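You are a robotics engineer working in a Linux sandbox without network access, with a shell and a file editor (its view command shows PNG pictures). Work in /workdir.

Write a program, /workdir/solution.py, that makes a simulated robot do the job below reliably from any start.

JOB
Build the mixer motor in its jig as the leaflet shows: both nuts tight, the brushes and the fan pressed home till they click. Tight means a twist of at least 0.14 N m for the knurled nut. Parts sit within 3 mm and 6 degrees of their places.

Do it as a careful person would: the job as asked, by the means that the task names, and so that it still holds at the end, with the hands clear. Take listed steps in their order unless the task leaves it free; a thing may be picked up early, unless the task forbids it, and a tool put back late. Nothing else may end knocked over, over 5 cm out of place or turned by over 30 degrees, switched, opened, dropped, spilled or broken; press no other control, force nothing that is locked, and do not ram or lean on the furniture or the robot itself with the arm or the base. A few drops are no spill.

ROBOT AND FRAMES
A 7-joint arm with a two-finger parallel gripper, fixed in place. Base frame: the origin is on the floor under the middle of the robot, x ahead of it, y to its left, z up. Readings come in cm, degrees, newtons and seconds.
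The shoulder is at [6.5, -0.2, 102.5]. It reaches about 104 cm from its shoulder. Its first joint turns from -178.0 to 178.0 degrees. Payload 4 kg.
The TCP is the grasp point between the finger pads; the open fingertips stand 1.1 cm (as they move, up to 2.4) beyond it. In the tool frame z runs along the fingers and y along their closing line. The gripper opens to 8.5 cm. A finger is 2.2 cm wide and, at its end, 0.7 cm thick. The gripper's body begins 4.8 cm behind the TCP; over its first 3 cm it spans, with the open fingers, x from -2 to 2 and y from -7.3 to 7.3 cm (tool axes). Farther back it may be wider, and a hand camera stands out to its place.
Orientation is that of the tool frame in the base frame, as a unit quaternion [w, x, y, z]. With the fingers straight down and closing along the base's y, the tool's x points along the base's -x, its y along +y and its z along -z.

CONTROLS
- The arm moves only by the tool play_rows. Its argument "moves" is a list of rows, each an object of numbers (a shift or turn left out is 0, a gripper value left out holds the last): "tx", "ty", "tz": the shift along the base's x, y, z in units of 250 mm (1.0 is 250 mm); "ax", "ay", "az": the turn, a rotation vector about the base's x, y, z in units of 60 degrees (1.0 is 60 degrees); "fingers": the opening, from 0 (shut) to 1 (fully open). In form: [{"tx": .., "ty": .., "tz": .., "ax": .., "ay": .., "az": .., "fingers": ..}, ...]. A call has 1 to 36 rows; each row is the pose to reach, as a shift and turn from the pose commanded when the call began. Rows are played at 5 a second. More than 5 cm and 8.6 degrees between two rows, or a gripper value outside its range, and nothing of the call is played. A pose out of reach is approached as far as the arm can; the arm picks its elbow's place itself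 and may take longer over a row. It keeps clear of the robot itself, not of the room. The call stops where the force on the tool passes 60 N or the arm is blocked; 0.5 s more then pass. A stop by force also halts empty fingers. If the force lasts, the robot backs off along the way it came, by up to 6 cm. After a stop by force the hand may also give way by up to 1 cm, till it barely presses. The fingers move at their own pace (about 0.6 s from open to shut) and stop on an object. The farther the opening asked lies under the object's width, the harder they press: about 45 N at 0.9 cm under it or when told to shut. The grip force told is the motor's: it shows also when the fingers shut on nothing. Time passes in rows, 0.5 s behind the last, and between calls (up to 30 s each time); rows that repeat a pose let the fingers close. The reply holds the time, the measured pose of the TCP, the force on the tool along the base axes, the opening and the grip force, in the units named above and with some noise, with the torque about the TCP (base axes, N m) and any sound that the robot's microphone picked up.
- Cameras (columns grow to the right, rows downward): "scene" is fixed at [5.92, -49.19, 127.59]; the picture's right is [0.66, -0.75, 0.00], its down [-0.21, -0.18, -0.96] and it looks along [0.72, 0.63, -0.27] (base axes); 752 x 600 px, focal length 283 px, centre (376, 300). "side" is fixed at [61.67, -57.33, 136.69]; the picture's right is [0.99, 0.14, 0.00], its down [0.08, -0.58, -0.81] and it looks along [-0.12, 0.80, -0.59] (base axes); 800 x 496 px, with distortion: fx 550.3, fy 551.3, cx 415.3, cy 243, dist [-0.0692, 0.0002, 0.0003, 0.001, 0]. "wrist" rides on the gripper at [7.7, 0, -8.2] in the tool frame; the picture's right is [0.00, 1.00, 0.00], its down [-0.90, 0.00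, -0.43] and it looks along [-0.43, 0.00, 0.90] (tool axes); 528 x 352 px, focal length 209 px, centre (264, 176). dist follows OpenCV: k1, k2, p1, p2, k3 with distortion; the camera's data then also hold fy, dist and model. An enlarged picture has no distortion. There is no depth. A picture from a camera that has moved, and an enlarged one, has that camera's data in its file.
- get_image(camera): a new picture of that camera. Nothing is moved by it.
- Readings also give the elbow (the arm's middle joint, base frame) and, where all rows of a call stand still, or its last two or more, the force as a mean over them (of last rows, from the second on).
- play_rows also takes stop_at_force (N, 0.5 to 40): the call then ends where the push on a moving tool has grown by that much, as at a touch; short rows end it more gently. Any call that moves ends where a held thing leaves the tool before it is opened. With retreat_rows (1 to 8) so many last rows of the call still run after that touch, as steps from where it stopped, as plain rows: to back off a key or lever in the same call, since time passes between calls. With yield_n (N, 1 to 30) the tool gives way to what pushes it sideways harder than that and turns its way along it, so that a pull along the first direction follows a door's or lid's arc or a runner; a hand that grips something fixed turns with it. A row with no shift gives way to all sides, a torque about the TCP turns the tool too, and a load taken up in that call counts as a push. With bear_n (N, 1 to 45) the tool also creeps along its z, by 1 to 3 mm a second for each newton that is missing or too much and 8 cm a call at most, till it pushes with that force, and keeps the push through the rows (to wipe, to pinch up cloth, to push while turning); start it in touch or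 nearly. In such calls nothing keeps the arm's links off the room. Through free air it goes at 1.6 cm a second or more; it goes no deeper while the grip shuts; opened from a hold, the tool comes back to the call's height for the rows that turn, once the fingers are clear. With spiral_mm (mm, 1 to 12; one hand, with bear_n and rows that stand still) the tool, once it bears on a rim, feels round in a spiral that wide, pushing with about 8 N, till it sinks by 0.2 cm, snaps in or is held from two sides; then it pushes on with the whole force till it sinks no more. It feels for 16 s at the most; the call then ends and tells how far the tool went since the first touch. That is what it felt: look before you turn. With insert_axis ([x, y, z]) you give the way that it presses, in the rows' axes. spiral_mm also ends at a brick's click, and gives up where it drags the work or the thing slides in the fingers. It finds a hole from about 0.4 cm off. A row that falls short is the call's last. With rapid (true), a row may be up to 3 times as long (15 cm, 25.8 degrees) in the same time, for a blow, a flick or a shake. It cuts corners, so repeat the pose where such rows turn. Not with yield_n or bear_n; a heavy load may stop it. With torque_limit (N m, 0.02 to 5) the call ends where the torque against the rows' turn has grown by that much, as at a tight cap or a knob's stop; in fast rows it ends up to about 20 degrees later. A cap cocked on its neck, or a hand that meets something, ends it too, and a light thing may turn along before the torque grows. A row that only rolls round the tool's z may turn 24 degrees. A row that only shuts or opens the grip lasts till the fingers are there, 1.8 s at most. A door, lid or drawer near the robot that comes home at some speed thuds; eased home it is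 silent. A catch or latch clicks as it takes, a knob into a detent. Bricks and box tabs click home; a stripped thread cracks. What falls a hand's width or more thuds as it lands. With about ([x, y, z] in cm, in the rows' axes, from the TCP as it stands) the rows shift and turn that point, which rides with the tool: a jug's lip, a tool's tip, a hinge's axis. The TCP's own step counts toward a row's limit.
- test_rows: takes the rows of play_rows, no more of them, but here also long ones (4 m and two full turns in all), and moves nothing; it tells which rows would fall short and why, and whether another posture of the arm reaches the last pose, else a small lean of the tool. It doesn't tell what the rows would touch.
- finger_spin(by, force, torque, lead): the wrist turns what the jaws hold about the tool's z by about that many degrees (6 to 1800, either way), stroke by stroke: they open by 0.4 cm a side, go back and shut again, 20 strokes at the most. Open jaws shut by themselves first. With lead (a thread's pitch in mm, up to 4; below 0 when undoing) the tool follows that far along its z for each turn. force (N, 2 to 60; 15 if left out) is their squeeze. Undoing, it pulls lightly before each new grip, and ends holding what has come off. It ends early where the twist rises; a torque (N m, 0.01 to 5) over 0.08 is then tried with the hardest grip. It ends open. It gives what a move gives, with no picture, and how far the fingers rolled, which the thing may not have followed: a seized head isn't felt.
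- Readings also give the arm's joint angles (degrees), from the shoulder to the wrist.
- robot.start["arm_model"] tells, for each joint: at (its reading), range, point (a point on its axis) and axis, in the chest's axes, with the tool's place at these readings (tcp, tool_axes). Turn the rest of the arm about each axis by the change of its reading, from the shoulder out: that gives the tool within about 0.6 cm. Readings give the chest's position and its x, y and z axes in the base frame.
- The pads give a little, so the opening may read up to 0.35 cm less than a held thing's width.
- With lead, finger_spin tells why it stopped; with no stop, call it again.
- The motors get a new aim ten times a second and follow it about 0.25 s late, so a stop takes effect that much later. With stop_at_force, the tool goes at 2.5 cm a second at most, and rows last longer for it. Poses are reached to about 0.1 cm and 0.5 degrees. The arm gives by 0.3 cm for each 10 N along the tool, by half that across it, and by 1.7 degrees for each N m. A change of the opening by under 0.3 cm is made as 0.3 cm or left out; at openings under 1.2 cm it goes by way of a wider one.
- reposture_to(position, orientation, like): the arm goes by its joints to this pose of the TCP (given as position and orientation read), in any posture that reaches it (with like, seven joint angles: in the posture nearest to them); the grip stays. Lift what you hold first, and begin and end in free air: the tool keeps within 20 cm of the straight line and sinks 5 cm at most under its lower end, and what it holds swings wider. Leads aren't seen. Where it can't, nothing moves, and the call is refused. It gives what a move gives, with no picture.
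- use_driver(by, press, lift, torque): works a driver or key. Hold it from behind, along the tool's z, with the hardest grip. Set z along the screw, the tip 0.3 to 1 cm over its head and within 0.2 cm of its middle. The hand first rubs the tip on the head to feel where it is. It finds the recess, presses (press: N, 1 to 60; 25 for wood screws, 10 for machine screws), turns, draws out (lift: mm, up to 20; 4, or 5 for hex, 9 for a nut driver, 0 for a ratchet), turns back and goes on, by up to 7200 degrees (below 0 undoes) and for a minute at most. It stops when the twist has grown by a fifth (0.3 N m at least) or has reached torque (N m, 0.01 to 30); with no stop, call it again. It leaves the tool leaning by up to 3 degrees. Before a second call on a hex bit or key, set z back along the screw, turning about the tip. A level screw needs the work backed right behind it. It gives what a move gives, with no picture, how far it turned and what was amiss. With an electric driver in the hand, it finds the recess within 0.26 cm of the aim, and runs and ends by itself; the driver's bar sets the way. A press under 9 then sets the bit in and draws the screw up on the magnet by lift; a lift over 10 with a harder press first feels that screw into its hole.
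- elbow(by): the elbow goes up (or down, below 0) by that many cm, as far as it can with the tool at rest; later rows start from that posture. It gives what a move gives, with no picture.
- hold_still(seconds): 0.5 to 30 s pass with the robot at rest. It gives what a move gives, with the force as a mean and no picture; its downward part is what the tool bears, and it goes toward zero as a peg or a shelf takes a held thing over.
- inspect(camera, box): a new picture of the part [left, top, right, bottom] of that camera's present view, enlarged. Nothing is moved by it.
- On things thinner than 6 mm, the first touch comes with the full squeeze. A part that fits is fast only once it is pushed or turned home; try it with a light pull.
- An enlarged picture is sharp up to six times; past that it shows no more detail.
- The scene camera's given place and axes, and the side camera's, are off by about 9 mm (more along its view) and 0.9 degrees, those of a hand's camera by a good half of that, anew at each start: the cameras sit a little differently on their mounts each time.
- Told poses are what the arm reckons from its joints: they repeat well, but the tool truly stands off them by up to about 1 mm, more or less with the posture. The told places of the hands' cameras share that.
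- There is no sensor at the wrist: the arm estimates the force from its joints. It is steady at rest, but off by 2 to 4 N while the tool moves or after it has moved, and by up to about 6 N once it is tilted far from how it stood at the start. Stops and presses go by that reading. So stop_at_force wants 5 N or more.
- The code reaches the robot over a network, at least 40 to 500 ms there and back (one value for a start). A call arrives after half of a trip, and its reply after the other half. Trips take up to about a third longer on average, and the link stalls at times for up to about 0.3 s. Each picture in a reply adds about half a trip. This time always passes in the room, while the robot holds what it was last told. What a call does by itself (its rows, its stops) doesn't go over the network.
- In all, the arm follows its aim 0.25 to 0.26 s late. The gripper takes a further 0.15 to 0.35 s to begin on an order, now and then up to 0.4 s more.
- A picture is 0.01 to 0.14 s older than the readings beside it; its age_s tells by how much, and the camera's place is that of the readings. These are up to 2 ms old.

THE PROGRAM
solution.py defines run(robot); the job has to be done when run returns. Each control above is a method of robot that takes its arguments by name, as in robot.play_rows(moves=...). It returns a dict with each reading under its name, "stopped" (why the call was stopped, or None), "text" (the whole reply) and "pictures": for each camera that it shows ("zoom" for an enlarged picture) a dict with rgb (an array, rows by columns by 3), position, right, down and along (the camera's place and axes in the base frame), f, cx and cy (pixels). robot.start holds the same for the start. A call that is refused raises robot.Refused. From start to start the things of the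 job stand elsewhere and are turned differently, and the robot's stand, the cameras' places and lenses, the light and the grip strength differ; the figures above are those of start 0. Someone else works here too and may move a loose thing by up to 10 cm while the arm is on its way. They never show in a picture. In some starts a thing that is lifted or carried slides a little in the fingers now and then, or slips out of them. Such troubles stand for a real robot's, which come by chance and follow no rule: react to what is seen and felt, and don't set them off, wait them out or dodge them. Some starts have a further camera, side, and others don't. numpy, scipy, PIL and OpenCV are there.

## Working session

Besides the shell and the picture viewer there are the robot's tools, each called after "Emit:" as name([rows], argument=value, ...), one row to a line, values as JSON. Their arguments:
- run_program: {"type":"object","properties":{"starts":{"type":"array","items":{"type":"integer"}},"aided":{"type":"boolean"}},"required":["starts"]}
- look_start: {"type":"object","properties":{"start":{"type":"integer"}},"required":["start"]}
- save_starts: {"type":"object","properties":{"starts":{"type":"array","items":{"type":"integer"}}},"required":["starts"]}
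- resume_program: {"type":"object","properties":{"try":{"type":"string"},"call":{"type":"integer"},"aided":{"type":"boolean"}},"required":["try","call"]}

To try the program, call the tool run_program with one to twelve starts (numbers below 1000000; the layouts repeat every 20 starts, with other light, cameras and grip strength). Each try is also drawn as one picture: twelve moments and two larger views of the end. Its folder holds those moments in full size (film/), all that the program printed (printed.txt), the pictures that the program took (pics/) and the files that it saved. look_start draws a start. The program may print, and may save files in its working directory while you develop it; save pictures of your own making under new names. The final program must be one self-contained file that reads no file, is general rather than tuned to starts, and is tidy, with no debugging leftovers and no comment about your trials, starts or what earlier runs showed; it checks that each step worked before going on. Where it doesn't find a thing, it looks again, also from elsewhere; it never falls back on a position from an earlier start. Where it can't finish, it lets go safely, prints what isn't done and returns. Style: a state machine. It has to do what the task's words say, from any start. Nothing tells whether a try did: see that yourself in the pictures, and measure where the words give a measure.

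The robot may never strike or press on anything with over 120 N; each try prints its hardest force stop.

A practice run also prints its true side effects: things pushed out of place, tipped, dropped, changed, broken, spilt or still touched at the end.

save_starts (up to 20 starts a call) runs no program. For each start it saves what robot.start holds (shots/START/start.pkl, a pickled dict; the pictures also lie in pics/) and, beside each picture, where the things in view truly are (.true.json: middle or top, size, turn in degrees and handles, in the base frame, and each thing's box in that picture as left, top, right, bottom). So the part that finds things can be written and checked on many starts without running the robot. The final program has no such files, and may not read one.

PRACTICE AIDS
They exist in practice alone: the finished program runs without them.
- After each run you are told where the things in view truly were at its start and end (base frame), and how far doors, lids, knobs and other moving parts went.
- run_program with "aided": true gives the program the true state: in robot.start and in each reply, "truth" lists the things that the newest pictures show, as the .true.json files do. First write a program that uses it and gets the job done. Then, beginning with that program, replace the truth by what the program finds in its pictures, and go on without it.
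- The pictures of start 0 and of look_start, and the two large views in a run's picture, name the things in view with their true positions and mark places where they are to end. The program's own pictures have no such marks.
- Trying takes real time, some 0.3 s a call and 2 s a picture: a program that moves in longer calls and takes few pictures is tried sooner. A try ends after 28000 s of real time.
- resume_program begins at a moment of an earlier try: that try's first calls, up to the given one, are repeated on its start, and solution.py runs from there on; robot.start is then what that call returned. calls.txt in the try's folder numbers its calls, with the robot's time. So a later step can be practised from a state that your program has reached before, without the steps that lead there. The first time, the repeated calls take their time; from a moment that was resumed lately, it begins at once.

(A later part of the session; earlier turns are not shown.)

```bash
cd /workdir && cat src/55_census.py; cat dev/harness.py
```

```text
# ---------------------------------------------------------------- finding the things on the bench

# How many there are of a kind, its hues, the attitudes in which it rests, and those in which it may lie
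# after a fall; each attitude with the turn about the vertical after which it looks the same (0: any turn).
Kind = namedtuple("Kind", "count hues rests falls", defaults=([],))
UPRIGHT, LYING, INVERTED = np.eye(3), turn(Y, 90), turn(Y, 180)
KINDS = {
    "board": Kind(1, ("wood",), [(UPRIGHT, 360)]),
    "block": Kind(1, ("brown",), [(UPRIGHT, 90)]),
    "armature": Kind(1, ("dark", "copper", "pale", "wood"), [(LYING, 360)]),
    "field coil": Kind(1, ("dark", "copper", "pale"), [(UPRIGHT, 180)], [(turn(X, 90) @ turn(Z, roll), 180) for roll in (0, 33, -33)]),
    "lower bracket": Kind(1, ("pale",), [(UPRIGHT, 180)], [(turn(X, 98.3), 360), (turn(Y, 92.4), 360)]),
    "upper bracket": Kind(1, ("pale",), [(UPRIGHT, 180)], [(turn(Y, 32.9), 360), (turn(X, 90), 360), (INVERTED, 180)]),
    "air baffle": Kind(1, ("pale",), [(UPRIGHT, 180)], [(INVERTED, 180)]),
    "fan": Kind(1, ("pale",), [(UPRIGHT, 30)], [(INVERTED, 30)]),
    "brush": Kind(2, ("red",), [(UPRIGHT, 360)], [(turn(Y, -90), 90)]),
    "bearing": Kind(2, ("pale", "dark"), [(UPRIGHT, 0)]),
    "nut": Kind(2, ("pale",), [(UPRIGHT, 0)], [(INVERTED, 0), (LYING, 360), (turn(Y, 64), 360)]),
    "sleeve": Kind(2, ("dark",), [(UPRIGHT, 0), (LYING, 180)]),
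}
ROUND = ("bearing", "armature", "sleeve", "nut")
PIVOTS = {"brush": (-0.85, 0, 0.7), "armature": (0, 0, 7.3)}      # the middle of what shows best, if not of the whole


def at_rest(solid, rotation, point):
    """The pose in which a solid, turned so, has its middle over the point and its foot at the point's height."""
    lowest = (solid.skin @ rotation[2]).min() - solid.cell / 2
    return pose(np.r_[point[:2] - rotation[:2] @ solid.middle, point[2] - lowest], rotation)


def ups(kind, attitudes, near):
    """The directions of a thing's own that may point up in these attitudes; of a round thing's, those nearest to `near`."""
    return [turn(Z, yaw) @ attitude[2] for attitude, _ in attitudes
            for yaw in ([heading(near) - heading(attitude[2])] if kind in ROUND else range(0, 360, KINDS[kind].rests[0][1]))]


def either_end(kind, placed):
    """The pose and, for a thing whose ends are alike, its reverse; but neither with its top downward."""
    if kind not in ("sleeve", "field coil"):
        return [placed]
    return [one for one in (placed, placed @ shift(z=SOLIDS[kind].high[2]) @ spin(X, 180)) if one[2, 2] > -0.15]


def likely_turns(kind, placed):
    """The pose, and those that a thing of this kind is easily mistaken in."""
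    yaws = {"brush": range(0, 360, 30), "armature": (0, 180), "board": (0, 180), "fan": (0, 10, 20)}.get(kind, (0,))
    return [nudged(placed, (0, 0, 0, 0, 0, yaw), PIVOTS.get(kind, (0, 0, 0))) for yaw in yaws]


def other_rests(bench, kind, placed):
    """All the poses in which a thing of this kind could rest where this one is."""
    solid, poses = SOLIDS[kind], []
    pivot = PIVOTS.get(kind, solid.middle)
    point = carry(placed, pivot)
    for attitude, period in KINDS[kind].rests + KINDS[kind].falls:
        for yaw in np.arange(0, period or 1, 15 if kind == "sleeve" else np.clip(90 / solid.size, 10, 30)):
            flat = at_rest(solid, turn(Z, yaw) @ attitude, np.r_[point[:2], bench.support(point, kind)])
            poses.append(pose((point - carry(flat, pivot)) * (1, 1, 0)) @ flat)
    return poses


def likelihood(bench, kind, placed, views, screens):
    """How far a fit is to be trusted: less where it is mostly hidden, sunk into its support or inside another thing."""
    solid, skin = SOLIDS[kind], carry(placed, SOLIDS[kind].skin)
    shown, whole = (sum(len(view.visible(solid, placed, others)) for view in views) for others in (screens, ()))
    sunk = bench.support(carry(placed, solid.middle), kind) - skin[:, 2].min()
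    inside = max((other.covers(carry(inv(at), skin)).mean() for other, at in screens), default=0)
    return min(1.0, 1.5 * shown / max(whole, 1)) * (0.75 if sunk > 0.8 else 1) * (1 - 0.7 * ramp(inside, 0.3, 0.45))


class Chart:
    """What some views show of the bench, laid out on a grid."""

    def __init__(self, bench, views, centre, reach, cell=0.4):
        self.bench, self.views, self.cell = bench, views, cell
        across = np.arange(-reach, reach + cell / 2, cell)
        self.points = np.stack(np.meshgrid(centre[0] + across, centre[1] + across, [bench.height], indexing="ij"), -1)[:, :, 0]
        self.open = [np.ones(view.rgb.shape[:2], np.float32) for view in views]
        self.ground = [hue_map(view, "table", "wood") for view in views]

    def blank(self, thing):
        """Count the pixels of a known thing as telling nothing about others."""
        for view, pixels in zip(self.views, self.open):
            pixels[silhouette(view, thing.solid, thing.pose, 0.15)] = 0

    def keep_to(self, outline):
        """Count the pixels beyond the table's edge as telling nothing."""
        for view, pixels in zip(self.views, self.open):
            grid = np.stack(np.meshgrid(np.arange(2, view.size[0], 4), np.arange(2, view.size[1], 4)), -1)
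            inside = inset(outline, on_plane(view, grid.reshape(-1, 2), self.bench.height)).reshape(grid.shape[:2]) > 0.4
            pixels *= cv2.resize(inside.astype(np.float32), tuple(view.size), interpolation=cv2.INTER_NEAREST)

    def gather(self, maps, points):
        """The mean of the views' maps at these points, and how many views show each."""
        total, count = np.zeros(points.shape[:2], np.float32), np.zeros(points.shape[:2], np.float32)
        for view, values, pixels in zip(self.views, maps, self.open):
            frame = inv(view.camera).astype(np.float32)
            grid = view.pixels(points.astype(np.float32) @ frame[:3, :3].T + frame[:3, 3]).astype(np.float32)
            total += cv2.remap(values * pixels, grid, None, cv2.INTER_LINEAR)
            count += cv2.remap(pixels, grid, None, cv2.INTER_LINEAR)
        return total / np.maximum(count, 0.3), count

    def hue(self, *hues):
        return self.gather([hue_map(view, *hues) for view in self.views], self.points)

    def bareness(self, thing):
        """How much of bare table or wood the views show where this thing would be; where they show nothing, some."""
        value, count = self.gather(self.ground, (thing.skin + thing.centre)[None] / 2)
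        return float(np.where(count > 0.5, value, 0.6).mean())

    def changes(self, earlier, kind):
        """Poses at which something of this kind's size stands out, where the earlier chart had bare table or wood."""
        solid, layers = SOLIDS[kind], []
        floor = np.dstack([self.points[..., :2], self.bench.support(self.points)])
        for height in (0.8, 2.0, 3.5):
            (now, count), (then, known) = (chart.gather(chart.ground, floor + height * Z) for chart in (self, earlier))
            change = (np.where(known > 0.5, then, 0.6) - now) * np.minimum(count / 1.5, 1)
            layers.append(cv2.GaussianBlur(change, (0, 0), min(solid.size, 5) / 4 / self.cell))
        change = np.max(layers, 0)
        peaks = (change > 0.2) & (change == maximum_filter(change, 2 * int(solid.size / self.cell) + 3))
        return [pose(point - PIVOTS.get(kind, solid.middle)) for point in floor[peaks][np.argsort(-change[peaks])[:4]]]

    def stencil(self, kind, rotation):
        """The top of a thing and a rim round it, in cells: for each, its height (or -1)."""
        solid = SOLIDS[kind]
        skin = solid.skin[solid.skin[:, 0] < 0] if kind == "brush" else solid.skin
        points = carry(at_rest(solid, rotation, np.zeros(3)), skin)
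        points = points[points[:, 2] < 8]
        half = int(np.abs(points[:, :2]).max() / self.cell) + 5
        cells = np.round(points[:, :2] / self.cell).astype(int) + half
        top = np.full((2 * half + 1,) * 2, -1, np.float32)
        np.maximum.at(top, tuple(cells.T), points[:, 2])
        top = cv2.morphologyEx(top, cv2.MORPH_CLOSE, np.ones((3, 3) if solid.step > 0.2 else (1, 1)))
        away, nearest = distance_transform_edt(top < 0, return_indices=True)
        return top, np.where((away > 1.1) & (away < 3.1), top[tuple(nearest)], -1)

    def proposals(self, kind, attitudes, most):
        """Poses at which the kind's hues fill its outline and stop at its rim, the likeliest first."""
        solid, maps = SOLIDS[kind], [hue_map(view, *KINDS[kind].hues) for view in self.views]
        floor = self.points.copy()
        if solid.size < 4:
            floor[..., 2] = self.bench.support(self.points, kind)
        layers, found, allowed = {}, [], inset(self.bench.outline, self.points) > 0
        for rest, period in attitudes:
            best, turns = np.full(allowed.shape, -1.0), np.zeros(allowed.shape)
            for yaw in np.arange(0, period or 1, np.clip(50 / solid.size, 4, 30)):
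                means = []
                for heights in self.stencil(kind, turn(Z, yaw) @ rest):
                    levels, total, weight = np.round(heights / 0.8), 0, 0
                    for level in np.unique(levels[heights >= 0]):
                        if level not in layers:
                            value, count = self.gather(maps, floor + 0.8 * level * Z)
                            layers[level] = np.dstack([value, np.ones_like(value)]) * np.minimum(count / 1.5, 1)[..., None]
                        kernel = ((levels == level) & (heights >= 0)).astype(np.float32) / (heights >= 0).sum()
                        sums = cv2.filter2D(layers[level], -1, kernel, borderType=cv2.BORDER_CONSTANT)
                        total, weight = total + sums[..., 0], weight + sums[..., 1]
                    means.append(total / np.maximum(weight, 0.6))
                score = np.where(allowed, means[0] - 0.7 * means[1], -1)
                turns[score > best] = yaw
                best = np.maximum(best, score)
            peaks = np.argwhere((best > 0.12) & (best == maximum_filter(best, 2 * int(solid.size / 2 / self.cell) + 3)))
            found += [(best[i, j], at_rest(solid, turn(Z, turns[i, j]) @ rest, floor[i, j]), period) for i, j in peaks]
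        return sorted(found, key=lambda f: -f[0])[:most]

    def confirm(self, kind, guesses, turning, *ignored):
        """Fit guesses at one spot to the edges in the views that show it best. Returns a pose and how well it fits."""
        solid = SOLIDS[kind]
        middle = carry(guesses[0], solid.middle)
        points = carry(guesses[0], solid.skin[::max(1, len(solid.skin) // 60)])
        views = sorted(self.views, key=lambda view: between(view.camera[:3, 3] - middle, Z) / 90 - view.holds(view.project(points)).mean())[:4]
        screens = self.bench.screens(middle, *ignored)
        grain, step = max(0.2, solid.size / 45), np.clip(25 / solid.size, 2, 10)
        tried = [search(solid, guess, views, 5 * grain, grain, (-step, 0, step) if turning else (0,), 2 * grain, screens)
                 for guess in guesses]
        placed, score = max(tried, key=lambda pair: pair[1])
        return placed, score * likelihood(self.bench, kind, placed, views, screens)


def inset(outline, points):
    """How far points lie inside a convex outline."""
    sides = np.roll(outline, -1, 0) - outline
    normals = sides[:, ::-1] * (-1, 1) / np.linalg.norm(sides, axis=1, keepdims=True)
    normals *= np.sign(((outline.mean(0) - outline) * normals).sum(1))[:, None]
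    depth = np.full(points.shape[:-1], np.inf)
    for corner, normal in zip(outline, normals):
        depth = np.minimum(depth, (points[..., :2] - corner) @ normal)
    return depth


def table_outline(chart):
    blue, count = chart.hue("table")
    cells = cv2.morphologyEx(((blue > 0.8) & (count > 0.9)).astype(np.uint8), cv2.MORPH_OPEN, np.ones((7, 7)))
    return cv2.convexHull(np.vstack([chart.bench.outline, chart.points[cells > 0][:, :2]]).astype(np.float32))[:, 0]


def find_leaflet(chart, viewer):
    """The leaflet stands on its long edge and faces the viewer: table before its foot, paper behind."""
    (blue, count), (paper, _) = chart.hue("table"), chart.hue("pale")
    seen = np.minimum(count, 1)
    ahead = chart.points - viewer
    cells = np.arange(-round(26 / chart.cell), round(26 / chart.cell) + 1) * chart.cell
    offsets = np.stack(np.meshgrid(cells, cells, [0.0], indexing="ij"), -1)[:, :, 0]
    best = (0.0, None)
    for yaw in range(0, 360, 3):
        x, y, _ = np.moveaxis(offsets @ turn(Z, yaw), -1, 0)
        sheet = (np.abs(x) < 21) & (y > 0) & (y < 3)
        around = (np.abs(x) < 25) & (np.abs(y) < 3) & ~sheet
        score = sum(cv2.filter2D(hue * seen, -1, (zone / zone.sum()).astype(np.float32), borderType=cv2.BORDER_CONSTANT)
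                    for hue, zone in ((paper - blue, sheet), (blue - paper, around)))
        score[ahead @ turn(Z, yaw)[:, 1] < 0.5 * np.hypot(ahead[..., 0], ahead[..., 1])] = 0
        if score.max() > best[0]:
            best = (score.max(), pose(chart.points.reshape(-1, 3)[score.argmax()], turn(Z, yaw) @ turn(X, 62.5)))
    note("leaflet", score=best[0])
    return [Thing("leaflet", best[1])] if best[0] > 1.05 else []


def overlaps(thing, other):
    """Whether two things would have to fill the same space."""
    small, big = sorted((thing, other), key=lambda one: one.solid.size)
    if big.kind not in ("jig", "board") and np.linalg.norm(thing.centre - other.centre) < 0.6 * small.solid.size + 0.3:
        return True
    return big.solid.covers(carry(inv(big.pose), small.skin)).mean() > 0.35


def census(chart, wanted, earlier):
    """Find the wanted kinds (a list, with repeats) and put them on the bench.

    With an `earlier` chart they are also sought as they lie after a fall, and most of all where it was bare then.
    """
    bench, wanted = chart.bench, list(wanted)
    chart.keep_to(bench.outline)
    for thing in bench.things:
        if thing.kind not in ("jig", "board"):
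            chart.blank(thing)
    small = [kind for kind in KINDS if KINDS[kind].count == 2]
    for kinds in [[kind] for kind in KINDS if kind not in small] + [small]:
        found = []
        for kind in set(kinds) & set(wanted):
            groups = [KINDS[kind].rests] + [[attitude] for attitude in KINDS[kind].falls if earlier]
            spots = [(hue, likely_turns(kind, guess), period > 0) for group in groups
                     for hue, guess, period in chart.proposals(kind, group, 30 if kind in small else 4)]
            spots += [(0.2, other_rests(bench, kind, guess), False) for guess in (chart.changes(earlier, kind) if earlier else ())]
            for hue, guesses, turning in spots:
                placed, edge = chart.confirm(kind, guesses, turning)
                thing = Thing(kind, placed)
                change = max(0.0, earlier.bareness(thing) - chart.bareness(thing)) if earlier else 0.0
                refuted = sum(other.kind == kind and overlaps(thing, other) for other in bench.mirages)
                found.append((edge + 0.3 * hue + 0.4 * change - 0.2 * refuted, thing))
        found.sort(key=lambda pair: -pair[0])
        note("census", kinds=kinds, found=found)
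        for score, thing in found:
            if score > 0.36 and thing.kind in wanted and not any(overlaps(thing, other) for other in bench.things):
                wanted.remove(thing.kind)
                bench.things.append(thing)
                if thing.kind != "board":
                    chart.blank(thing)


def still_there(chart, thing):
    placed, score = chart.confirm(thing.kind, likely_turns(thing.kind, thing.pose), False, thing)
    return score > 0.22 and np.linalg.norm(carry(placed, thing.solid.middle) - thing.centre) < 1.0


def settled(bench, kind, placed):
    """The nearest pose in which the thing rests on its support alone, and by how many cm it differs."""
    solid, options = SOLIDS[kind], []
    middle = carry(placed, solid.middle)
    for up in ups(kind, KINDS[kind].rests + KINDS[kind].falls, placed[2, :3]):
        flat = at_rest(solid, swing(placed[:3, :3] @ up, Z) @ placed[:3, :3], np.r_[middle[:2], bench.support(middle, kind)])
        options.append((flat, farthest(solid, flat, placed)))
    return min(options, key=lambda pair: pair[1])


def rests_well(kind, rotation):
    return any(between(up, rotation[2, :3]) < 2 for up in ups(kind, KINDS[kind].rests, rotation[2, :3]))


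def fit_closely(bench, thing, views):
    """Fit a loose thing to close views. Returns its pose, the share of its contour found, and whether it rests as it should."""
    kind, solid, screens = thing.kind, thing.solid, bench.screens(thing.centre, thing)
    rough = max(0.14, solid.size / 40)

    def best_of(guesses, keep, best=(None, -1.0)):
        tried = [search(solid, guess, views, max(1.15, 6 * rough), rough, (0,), 5 * rough, screens, bench.height - 0.25) for guess in guesses]
        for guess, _ in sorted(tried, key=lambda pair: -pair[1])[:keep]:
            placed, share = refine(solid, guess, views, (0.4, 0.4, 0.4, 6, 6, 5), 0.3, screens)
            best = max(best, (placed, share * likelihood(bench, kind, placed, views, screens)), key=lambda pair: pair[1])
        return best

    def doubtful(placed, share):
        skin = carry(placed, solid.skin)
        return share < 0.4 or settled(bench, kind, placed)[1] > 0.3 or (bench.support(skin) - skin[:, 2]).max() > 0.3

    best = best_of(likely_turns(kind, thing.pose), 2)
    if doubtful(*best) or kind in ("nut", "sleeve", "brush"):
        best = best_of(other_rests(bench, kind, thing.pose), 3, best)
    tilts = [turn(Z, yaw) @ X * size for size in (0.5, 1) for yaw in range(0, 360, 45)]
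    for turns in (tilts, lattice(1, 1, 1) * 0.35, lattice(1, 1, 1) * 0.2):
        if doubtful(*best) and (turns is tilts or best[1] > 0.22):
            best = best_of([nudged(best[0], np.r_[0, 0, 0, one * min(24, 110 / solid.size)], solid.middle) for one in turns], 4, best)
    placed, share = max(either_end(kind, best[0]), key=lambda one: one[:3, 2] @ thing.pose[:3, 2]), best[1]
    flat, off = settled(bench, kind, placed)
    note("free fit", share=share, off=off)
    if off < 0.45:
        flat, flat_share = refine(solid, flat, views, (0.3, 0.3, 0.003, 0.02, 0.02, 3), 0.2, screens)
        if off < 0.3 or flat_share > share - 0.06:
            return flat, flat_share * likelihood(bench, kind, flat, views, screens), rests_well(kind, flat)
    return placed, share, False


# ======== development harness
import pickle, sys, types, time, traceback, os
LOG = {'n': 0, 'file': None, 'robot': None, 'truth': {}}
def fmt(v):
    if isinstance(v, (np.ndarray, list, tuple)) and len(v) and not isinstance(v[0], str): return np.array2string(np.asarray(v, float), precision=2, suppress_small=True).replace('\n', '')
    return f'{v:.2f}' if isinstance(v, float) else str(v)
def log(*a):
    with open('log.txt', 'a') as f: print(f"[{LOG['robot'].calls}]", *a, file=f)
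def note(what, thing=None, placed=None, share=None, views=(), show=None, when=True, **kw):
    s = what
    if not when: return
    if what == 'stock': return stock(kw['job'], [t for t in kw['job'].bench.things if t.kind in KINDS and not hasattr(t, 'logged')])
    if thing is not None:
        s += f' {thing.kind} share {share:.2f} at {fmt(carry(placed, thing.solid.middle))} moved {fmt(carry(placed, thing.solid.middle) - thing.centre)} rot {fmt(rotvec(placed @ inv(thing.pose)))}'
        show = (views, [(thing.solid, placed)])
        if what in ('verified', 'located', 'traced') and 'truth' in LOG['robot'].start:
            LOG['robot'].hold_still(seconds=0.5)
            T = [t for t in LOG['truth'].values() if NAMES.get(t['name']) == thing.kind]
            if T: t = min(T, key=lambda t: math.dist(t['centre'], carry(placed, thing.solid.middle))); s += f" TRUE {t['centre']} tilt {t['tilt']}"
    elif share is not None: kw['share'] = share
    if show:
        ims = []
        for v in show[0]:
            im = np.ascontiguousarray(v.rgb.copy())
            for solid, at in show[1]:
                job = LOG['job']
                others = job.bench.screens(at[:3, 3], thing) if job.bench else []
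                others = [(a, b) for a, b in others if not (a.prisms is solid.prisms and apart(b, at) < 1)]
                e = v.visible(solid, at, others)
                for u, w in v.project(carry(at, e[:, :3])): cv2.circle(im, (int(u * 16), int(w * 16)), 12, (0, 255, 0), -1, cv2.LINE_AA, 4)
            ims.append(im)
        name = f"n{LOG['robot'].calls:04d}_{what.replace(' ', '')}.jpg"
        cv2.imwrite(name, np.hstack(ims)[..., ::-1], [cv2.IMWRITE_JPEG_QUALITY, 85])
    if what == 'push' and LOG.get('watch'):
        LOG['truth'].clear(); LOG['robot'].hold_still(seconds=0.5); kw['T'] = str([true(k) for k in LOG['watch']])
    if what in ('census', 'free fit'): return
    log(s, ' '.join(f'{k}={fmt(v)}' for k, v in kw.items()))
class Counting:
    def __init__(self, robot, calls=0): self._r, self.calls, self.start, self.Refused = robot, calls, robot.start, robot.Refused
    def __getattr__(self, name):
        f = getattr(self._r, name)
        def call(**kw):
            r = f(**kw); self.calls += 1
            if r.get('stopped') and 'stop_at_force' not in kw: log('STOP', name, r['stopped'])
            if 'heard' in r['text']: log('HEARD', heard(r['text']))
            if 'joint angles' in r and (abs(r['joint angles'][4]) > 150 or abs(r['joint angles'][2]) > 95): log('JOINTS', r['joint angles'])
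            if r.get('stopped') and 'stop_at_force' in kw and 'changed by as much' not in r['stopped']: log('STOP', r['stopped'])
            olds = list(LOG['truth'])
            for t in r.get('truth', []) or []:
                old = [k for k in olds if k[0] == t['name']]; job = LOG.get('job')
                if len(old) < sum(u['name'] == t['name'] for u in r['truth']) or len(old) < (KINDS[NAMES[t['name']]].count if NAMES.get(t['name']) in KINDS else 1): old = []
                if job and job.bench and old and min(math.dist(k[1], t['centre']) for k in old) > 0.6 and not (job.held and job.held.kind == NAMES.get(t['name'])) and math.dist(t['centre'][:2], job.jig.centre[:2]) > 6:
                    log('MOVED', t['name'], t['centre'], t['tilt'], 'from', min((k[1] for k in old), key=lambda c: math.dist(c, t['centre'])), 'tcp', r.get('position'))
                for k in [k for k in LOG['truth'] if k[0] == t['name'] and math.dist(k[1], t['centre']) < 1]: del LOG['truth'][k]
                LOG['truth'][t['name'], tuple(t['centre'])] = t
            return r
        return call
def heard(text): return [l for l in text.split('\n') if any(k in l for k in ('sound', 'click', 'thud', 'heard'))]
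def stock(job, new):
    T = truth_census(job)
    for a in new: a.logged = True
    def err(a): return min([np.linalg.norm(a.centre - t.centre) for t in T if t.kind == a.kind] or [99])
    log('stock', ' '.join(f'{a.kind[:4]}{err(a):.1f}' for a in new), 'missing', job.missing())
def surveyed(job): job.arm.read(job.arm.robot.hold_still(seconds=0.5))
NAMES = {"lower bracket": "lower bracket", "sealed bearing": "bearing", "mixer armature": "armature", "air baffle": "air baffle", "field coil": "field coil", "upper bracket": "upper bracket", "spacer sleeve": "sleeve", "knurled nut": "nut", "carbon brush": "brush", "cooling fan": "fan", "drilled block": "block", "parts board": "board", "leaflet": "leaflet"}
def from_truth(t):
    kind = NAMES.get(t['name'])
    if not kind: return None
    R = turn(Z, t['yaw']); c = np.array(t['centre'], float)
    if kind == 'leaflet': return Thing(kind, pose(np.r_[c[:2], 72] - R @ Y * 9.65, R @ turn(X, 62.5)))
    if kind == 'brush': R = turn(Z, t['yaw'] + 90)
    elif t['tilt'] > 5: R = R @ turn(X, t['tilt'])
    return Thing(kind, pose(c - R @ SOLIDS[kind].middle, R))
def truth_census(job): return [x for x in map(from_truth, LOG['truth'].values()) if x]
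if 'census' not in globals(): census = truth_census
def load_chart(U, d):
    c = Chart.__new__(Chart); c.views, o = U(open(d + '/chart.pkl', 'rb')).load(); c.open = [p.astype(np.float32) for p in o]; c.ground = [hue_map(v, 'table', 'wood') for v in c.views]
    return c
class P(pickle.Pickler):
    def persistent_id(self, o):
        if isinstance(o, Counting): return 'robot'
        if isinstance(o, Chart):
            if not os.path.exists('chart.pkl'):
                with open('chart.pkl', 'wb') as f: P(f).dump((o.views, [p.astype(np.float16) for p in o.open]))
            return 'chart'
        if isinstance(o, type) and o.__name__ in globals() and globals()[o.__name__] is o and o.__module__ == Thing.__module__: return 'class ' + o.__name__
        if isinstance(o, Solid) : return 'solid ' + [k for k, v in SOLIDS.items() if v.prisms is o.prisms][0]
class U(pickle.Unpickler):
    def persistent_load(self, i):
        if i == 'chart': return load_chart(U, '/workdir/runs/' + os.path.dirname(RESUME.split()[0]))
        return LOG['robot'] if i == 'robot' else globals()[i[6:]] if i.startswith('class') else SOLIDS[i[6:]]
View.__getstate__ = lambda self: {**self.__dict__, 'blurred': {}, 'fields': {}}
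def run(robot):
    LOG['robot'] = r = Counting(robot)
    if RESUME:
        global STOP
        job, state, r.calls = min((U(open('/workdir/runs/' + f, 'rb')).load() for f in RESUME.split()), key=lambda s: math.dist(s[0].arm.tool[:3, 3], robot.start['position']))
        if isinstance(STOP, int): STOP = (len(job.done) + STOP, 'choose')
        state = FROM_STATE or state
        for k, v in dict(reason=None, entering=False, fast=True, mends=0, unsure=False, shares=[0.4], origin=None, first_chart=None).items(): job.__dict__.setdefault(k, v)
        job.arm.__dict__.setdefault('gripping', job.held is not None)
        for t in (job.bench.things if job.bench else []): t.__dict__.setdefault('misses', 0); t.__dict__.setdefault('doubted', False)
    else: job, state = Job(r), 'survey'
    LOG['job'] = job; t0 = time.time()
    try:
        if 'hook' in globals(): state = hook(job, state)
        while state:
            log('==', state, STEPS[min(len(job.done), 13)].title, f't={time.time() - t0:.0f}')
            with open(f's{r.calls:04d}_{len(job.done)}_{state}.pkl', 'wb') as f: P(f).dump((job, state, r.calls))
            if STOP and (len(job.done), state) == STOP: break
            state = job.advance(state) if hasattr(job, 'advance') else getattr(job, state)()
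    except Exception:
        log(traceback.format_exc()[-900:])
    print('done', len(job.done), state, job.reason)
def side(job, point, name, half=3.0, cam='side'):
    p = pickle.load(open(f'/workdir/shots/{START}/start.pkl', 'rb'))['pictures'][cam]
    q = carry(inv(camera_pose(p)), point); u, v = q[:2] / q[2] * p['f'] + (p['cx'], p['cy']); h = max(half * p['f'] / q[2], 40)
    z = LOG['robot'].inspect(camera=cam, box=[int(u - 1.6 * h), int(v - h), int(u + 1.6 * h), int(v + h)])['pictures']['zoom']
    cv2.imwrite(name + '.jpg', z['rgb'][..., ::-1])
def true(kind): return [(t['centre'], t['tilt']) for t in LOG['truth'].values() if NAMES.get(t['name']) == kind]
START = 0
```

```bash
cd /workdir && cp -r src /tmp/src_v059 && python dev/final.py /tmp/final_before.py && grep -n '.\{121,\}' src/*.py | grep -v '  note(' | cut -d: -f1,2 | tr '\n' ' '; which black yapf autopep8 pyflakes pycodestyle
```

```text
unused in keep_to {'pixels'}
unused in anchor {'share'}
unused in pinch {'score'}
2428 lines; longest 155 ; over 120: 69
src/22_models.py:27 src/22_models.py:38 src/22_models.py:50 src/40_arm.py:74 src/40_arm.py:93 src/40_arm.py:127 src/48_colour.py:21 src/48_colour.py:30 src/50_survey.py:17 src/50_survey.py:18 src/50_survey.py:67 src/55_census.py:13 src/55_census.py:34 src/55_census.py:36 src/55_census.py:79 src/55_census.py:92 src/55_census.py:155 src/55_census.py:172 src/55_census.py:175 src/55_census.py:244 src/55_census.py:271 src/55_census.py:281 src/55_census.py:286 src/55_census.py:289 src/55_census.py:302 src/60_grasp.py:13 src/60_grasp.py:45 src/60_grasp.py:46 src/60_grasp.py:49 src/60_grasp.py:51 src/60_grasp.py:52 src/60_grasp.py:53 src/60_grasp.py:91 src/60_grasp.py:113 src/60_grasp.py:120 src/60_grasp.py:130 src/60_grasp.py:158 src/62_staging.py:16 src/62_staging.py:32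 src/62_staging.py:48 src/62_staging.py:72 src/62_staging.py:74 src/62_staging.py:99 src/70_hand.py:21 src/70_hand.py:126 src/70_hand.py:135 src/70_hand.py:185 src/70_hand.py:206 src/80_job.py:21 src/80_job.py:75 src/80_job.py:111 src/80_job.py:149 src/80_job.py:198 src/80_job.py:234 src/80_job.py:238 src/80_job.py:260 src/80_job.py:271 src/80_job.py:340 src/80_job.py:360 src/80_job.py:373 src/80_job.py:392 src/80_job.py:444 src/80_job.py:460 src/80_job.py:490 src/80_job.py:514 src/80_job.py:544 src/80_job.py:619 src/80_job.py:620 src/80_job.py:621 which: no black in (/usr/local/sbin:/usr/local/bin:/usr/sbin:/usr/bin:/sbin:/bin)
which: no yapf in (/usr/local/sbin:/usr/local/bin:/usr/sbin:/usr/bin:/sbin:/bin)
which: no autopep8 in (/usr/local/sbin:/usr/local/bin:/usr/sbin:/usr/bin:/sbin:/bin)
which: no pyflakes in (/usr/local/sbin:/usr/local/bin:/usr/sbin:/usr/bin:/sbin:/bin)
which: no pycodestyle in (/usr/local/sbin:/usr/local/bin:/usr/sbin:/usr/bin:/sbin:/bin)
```

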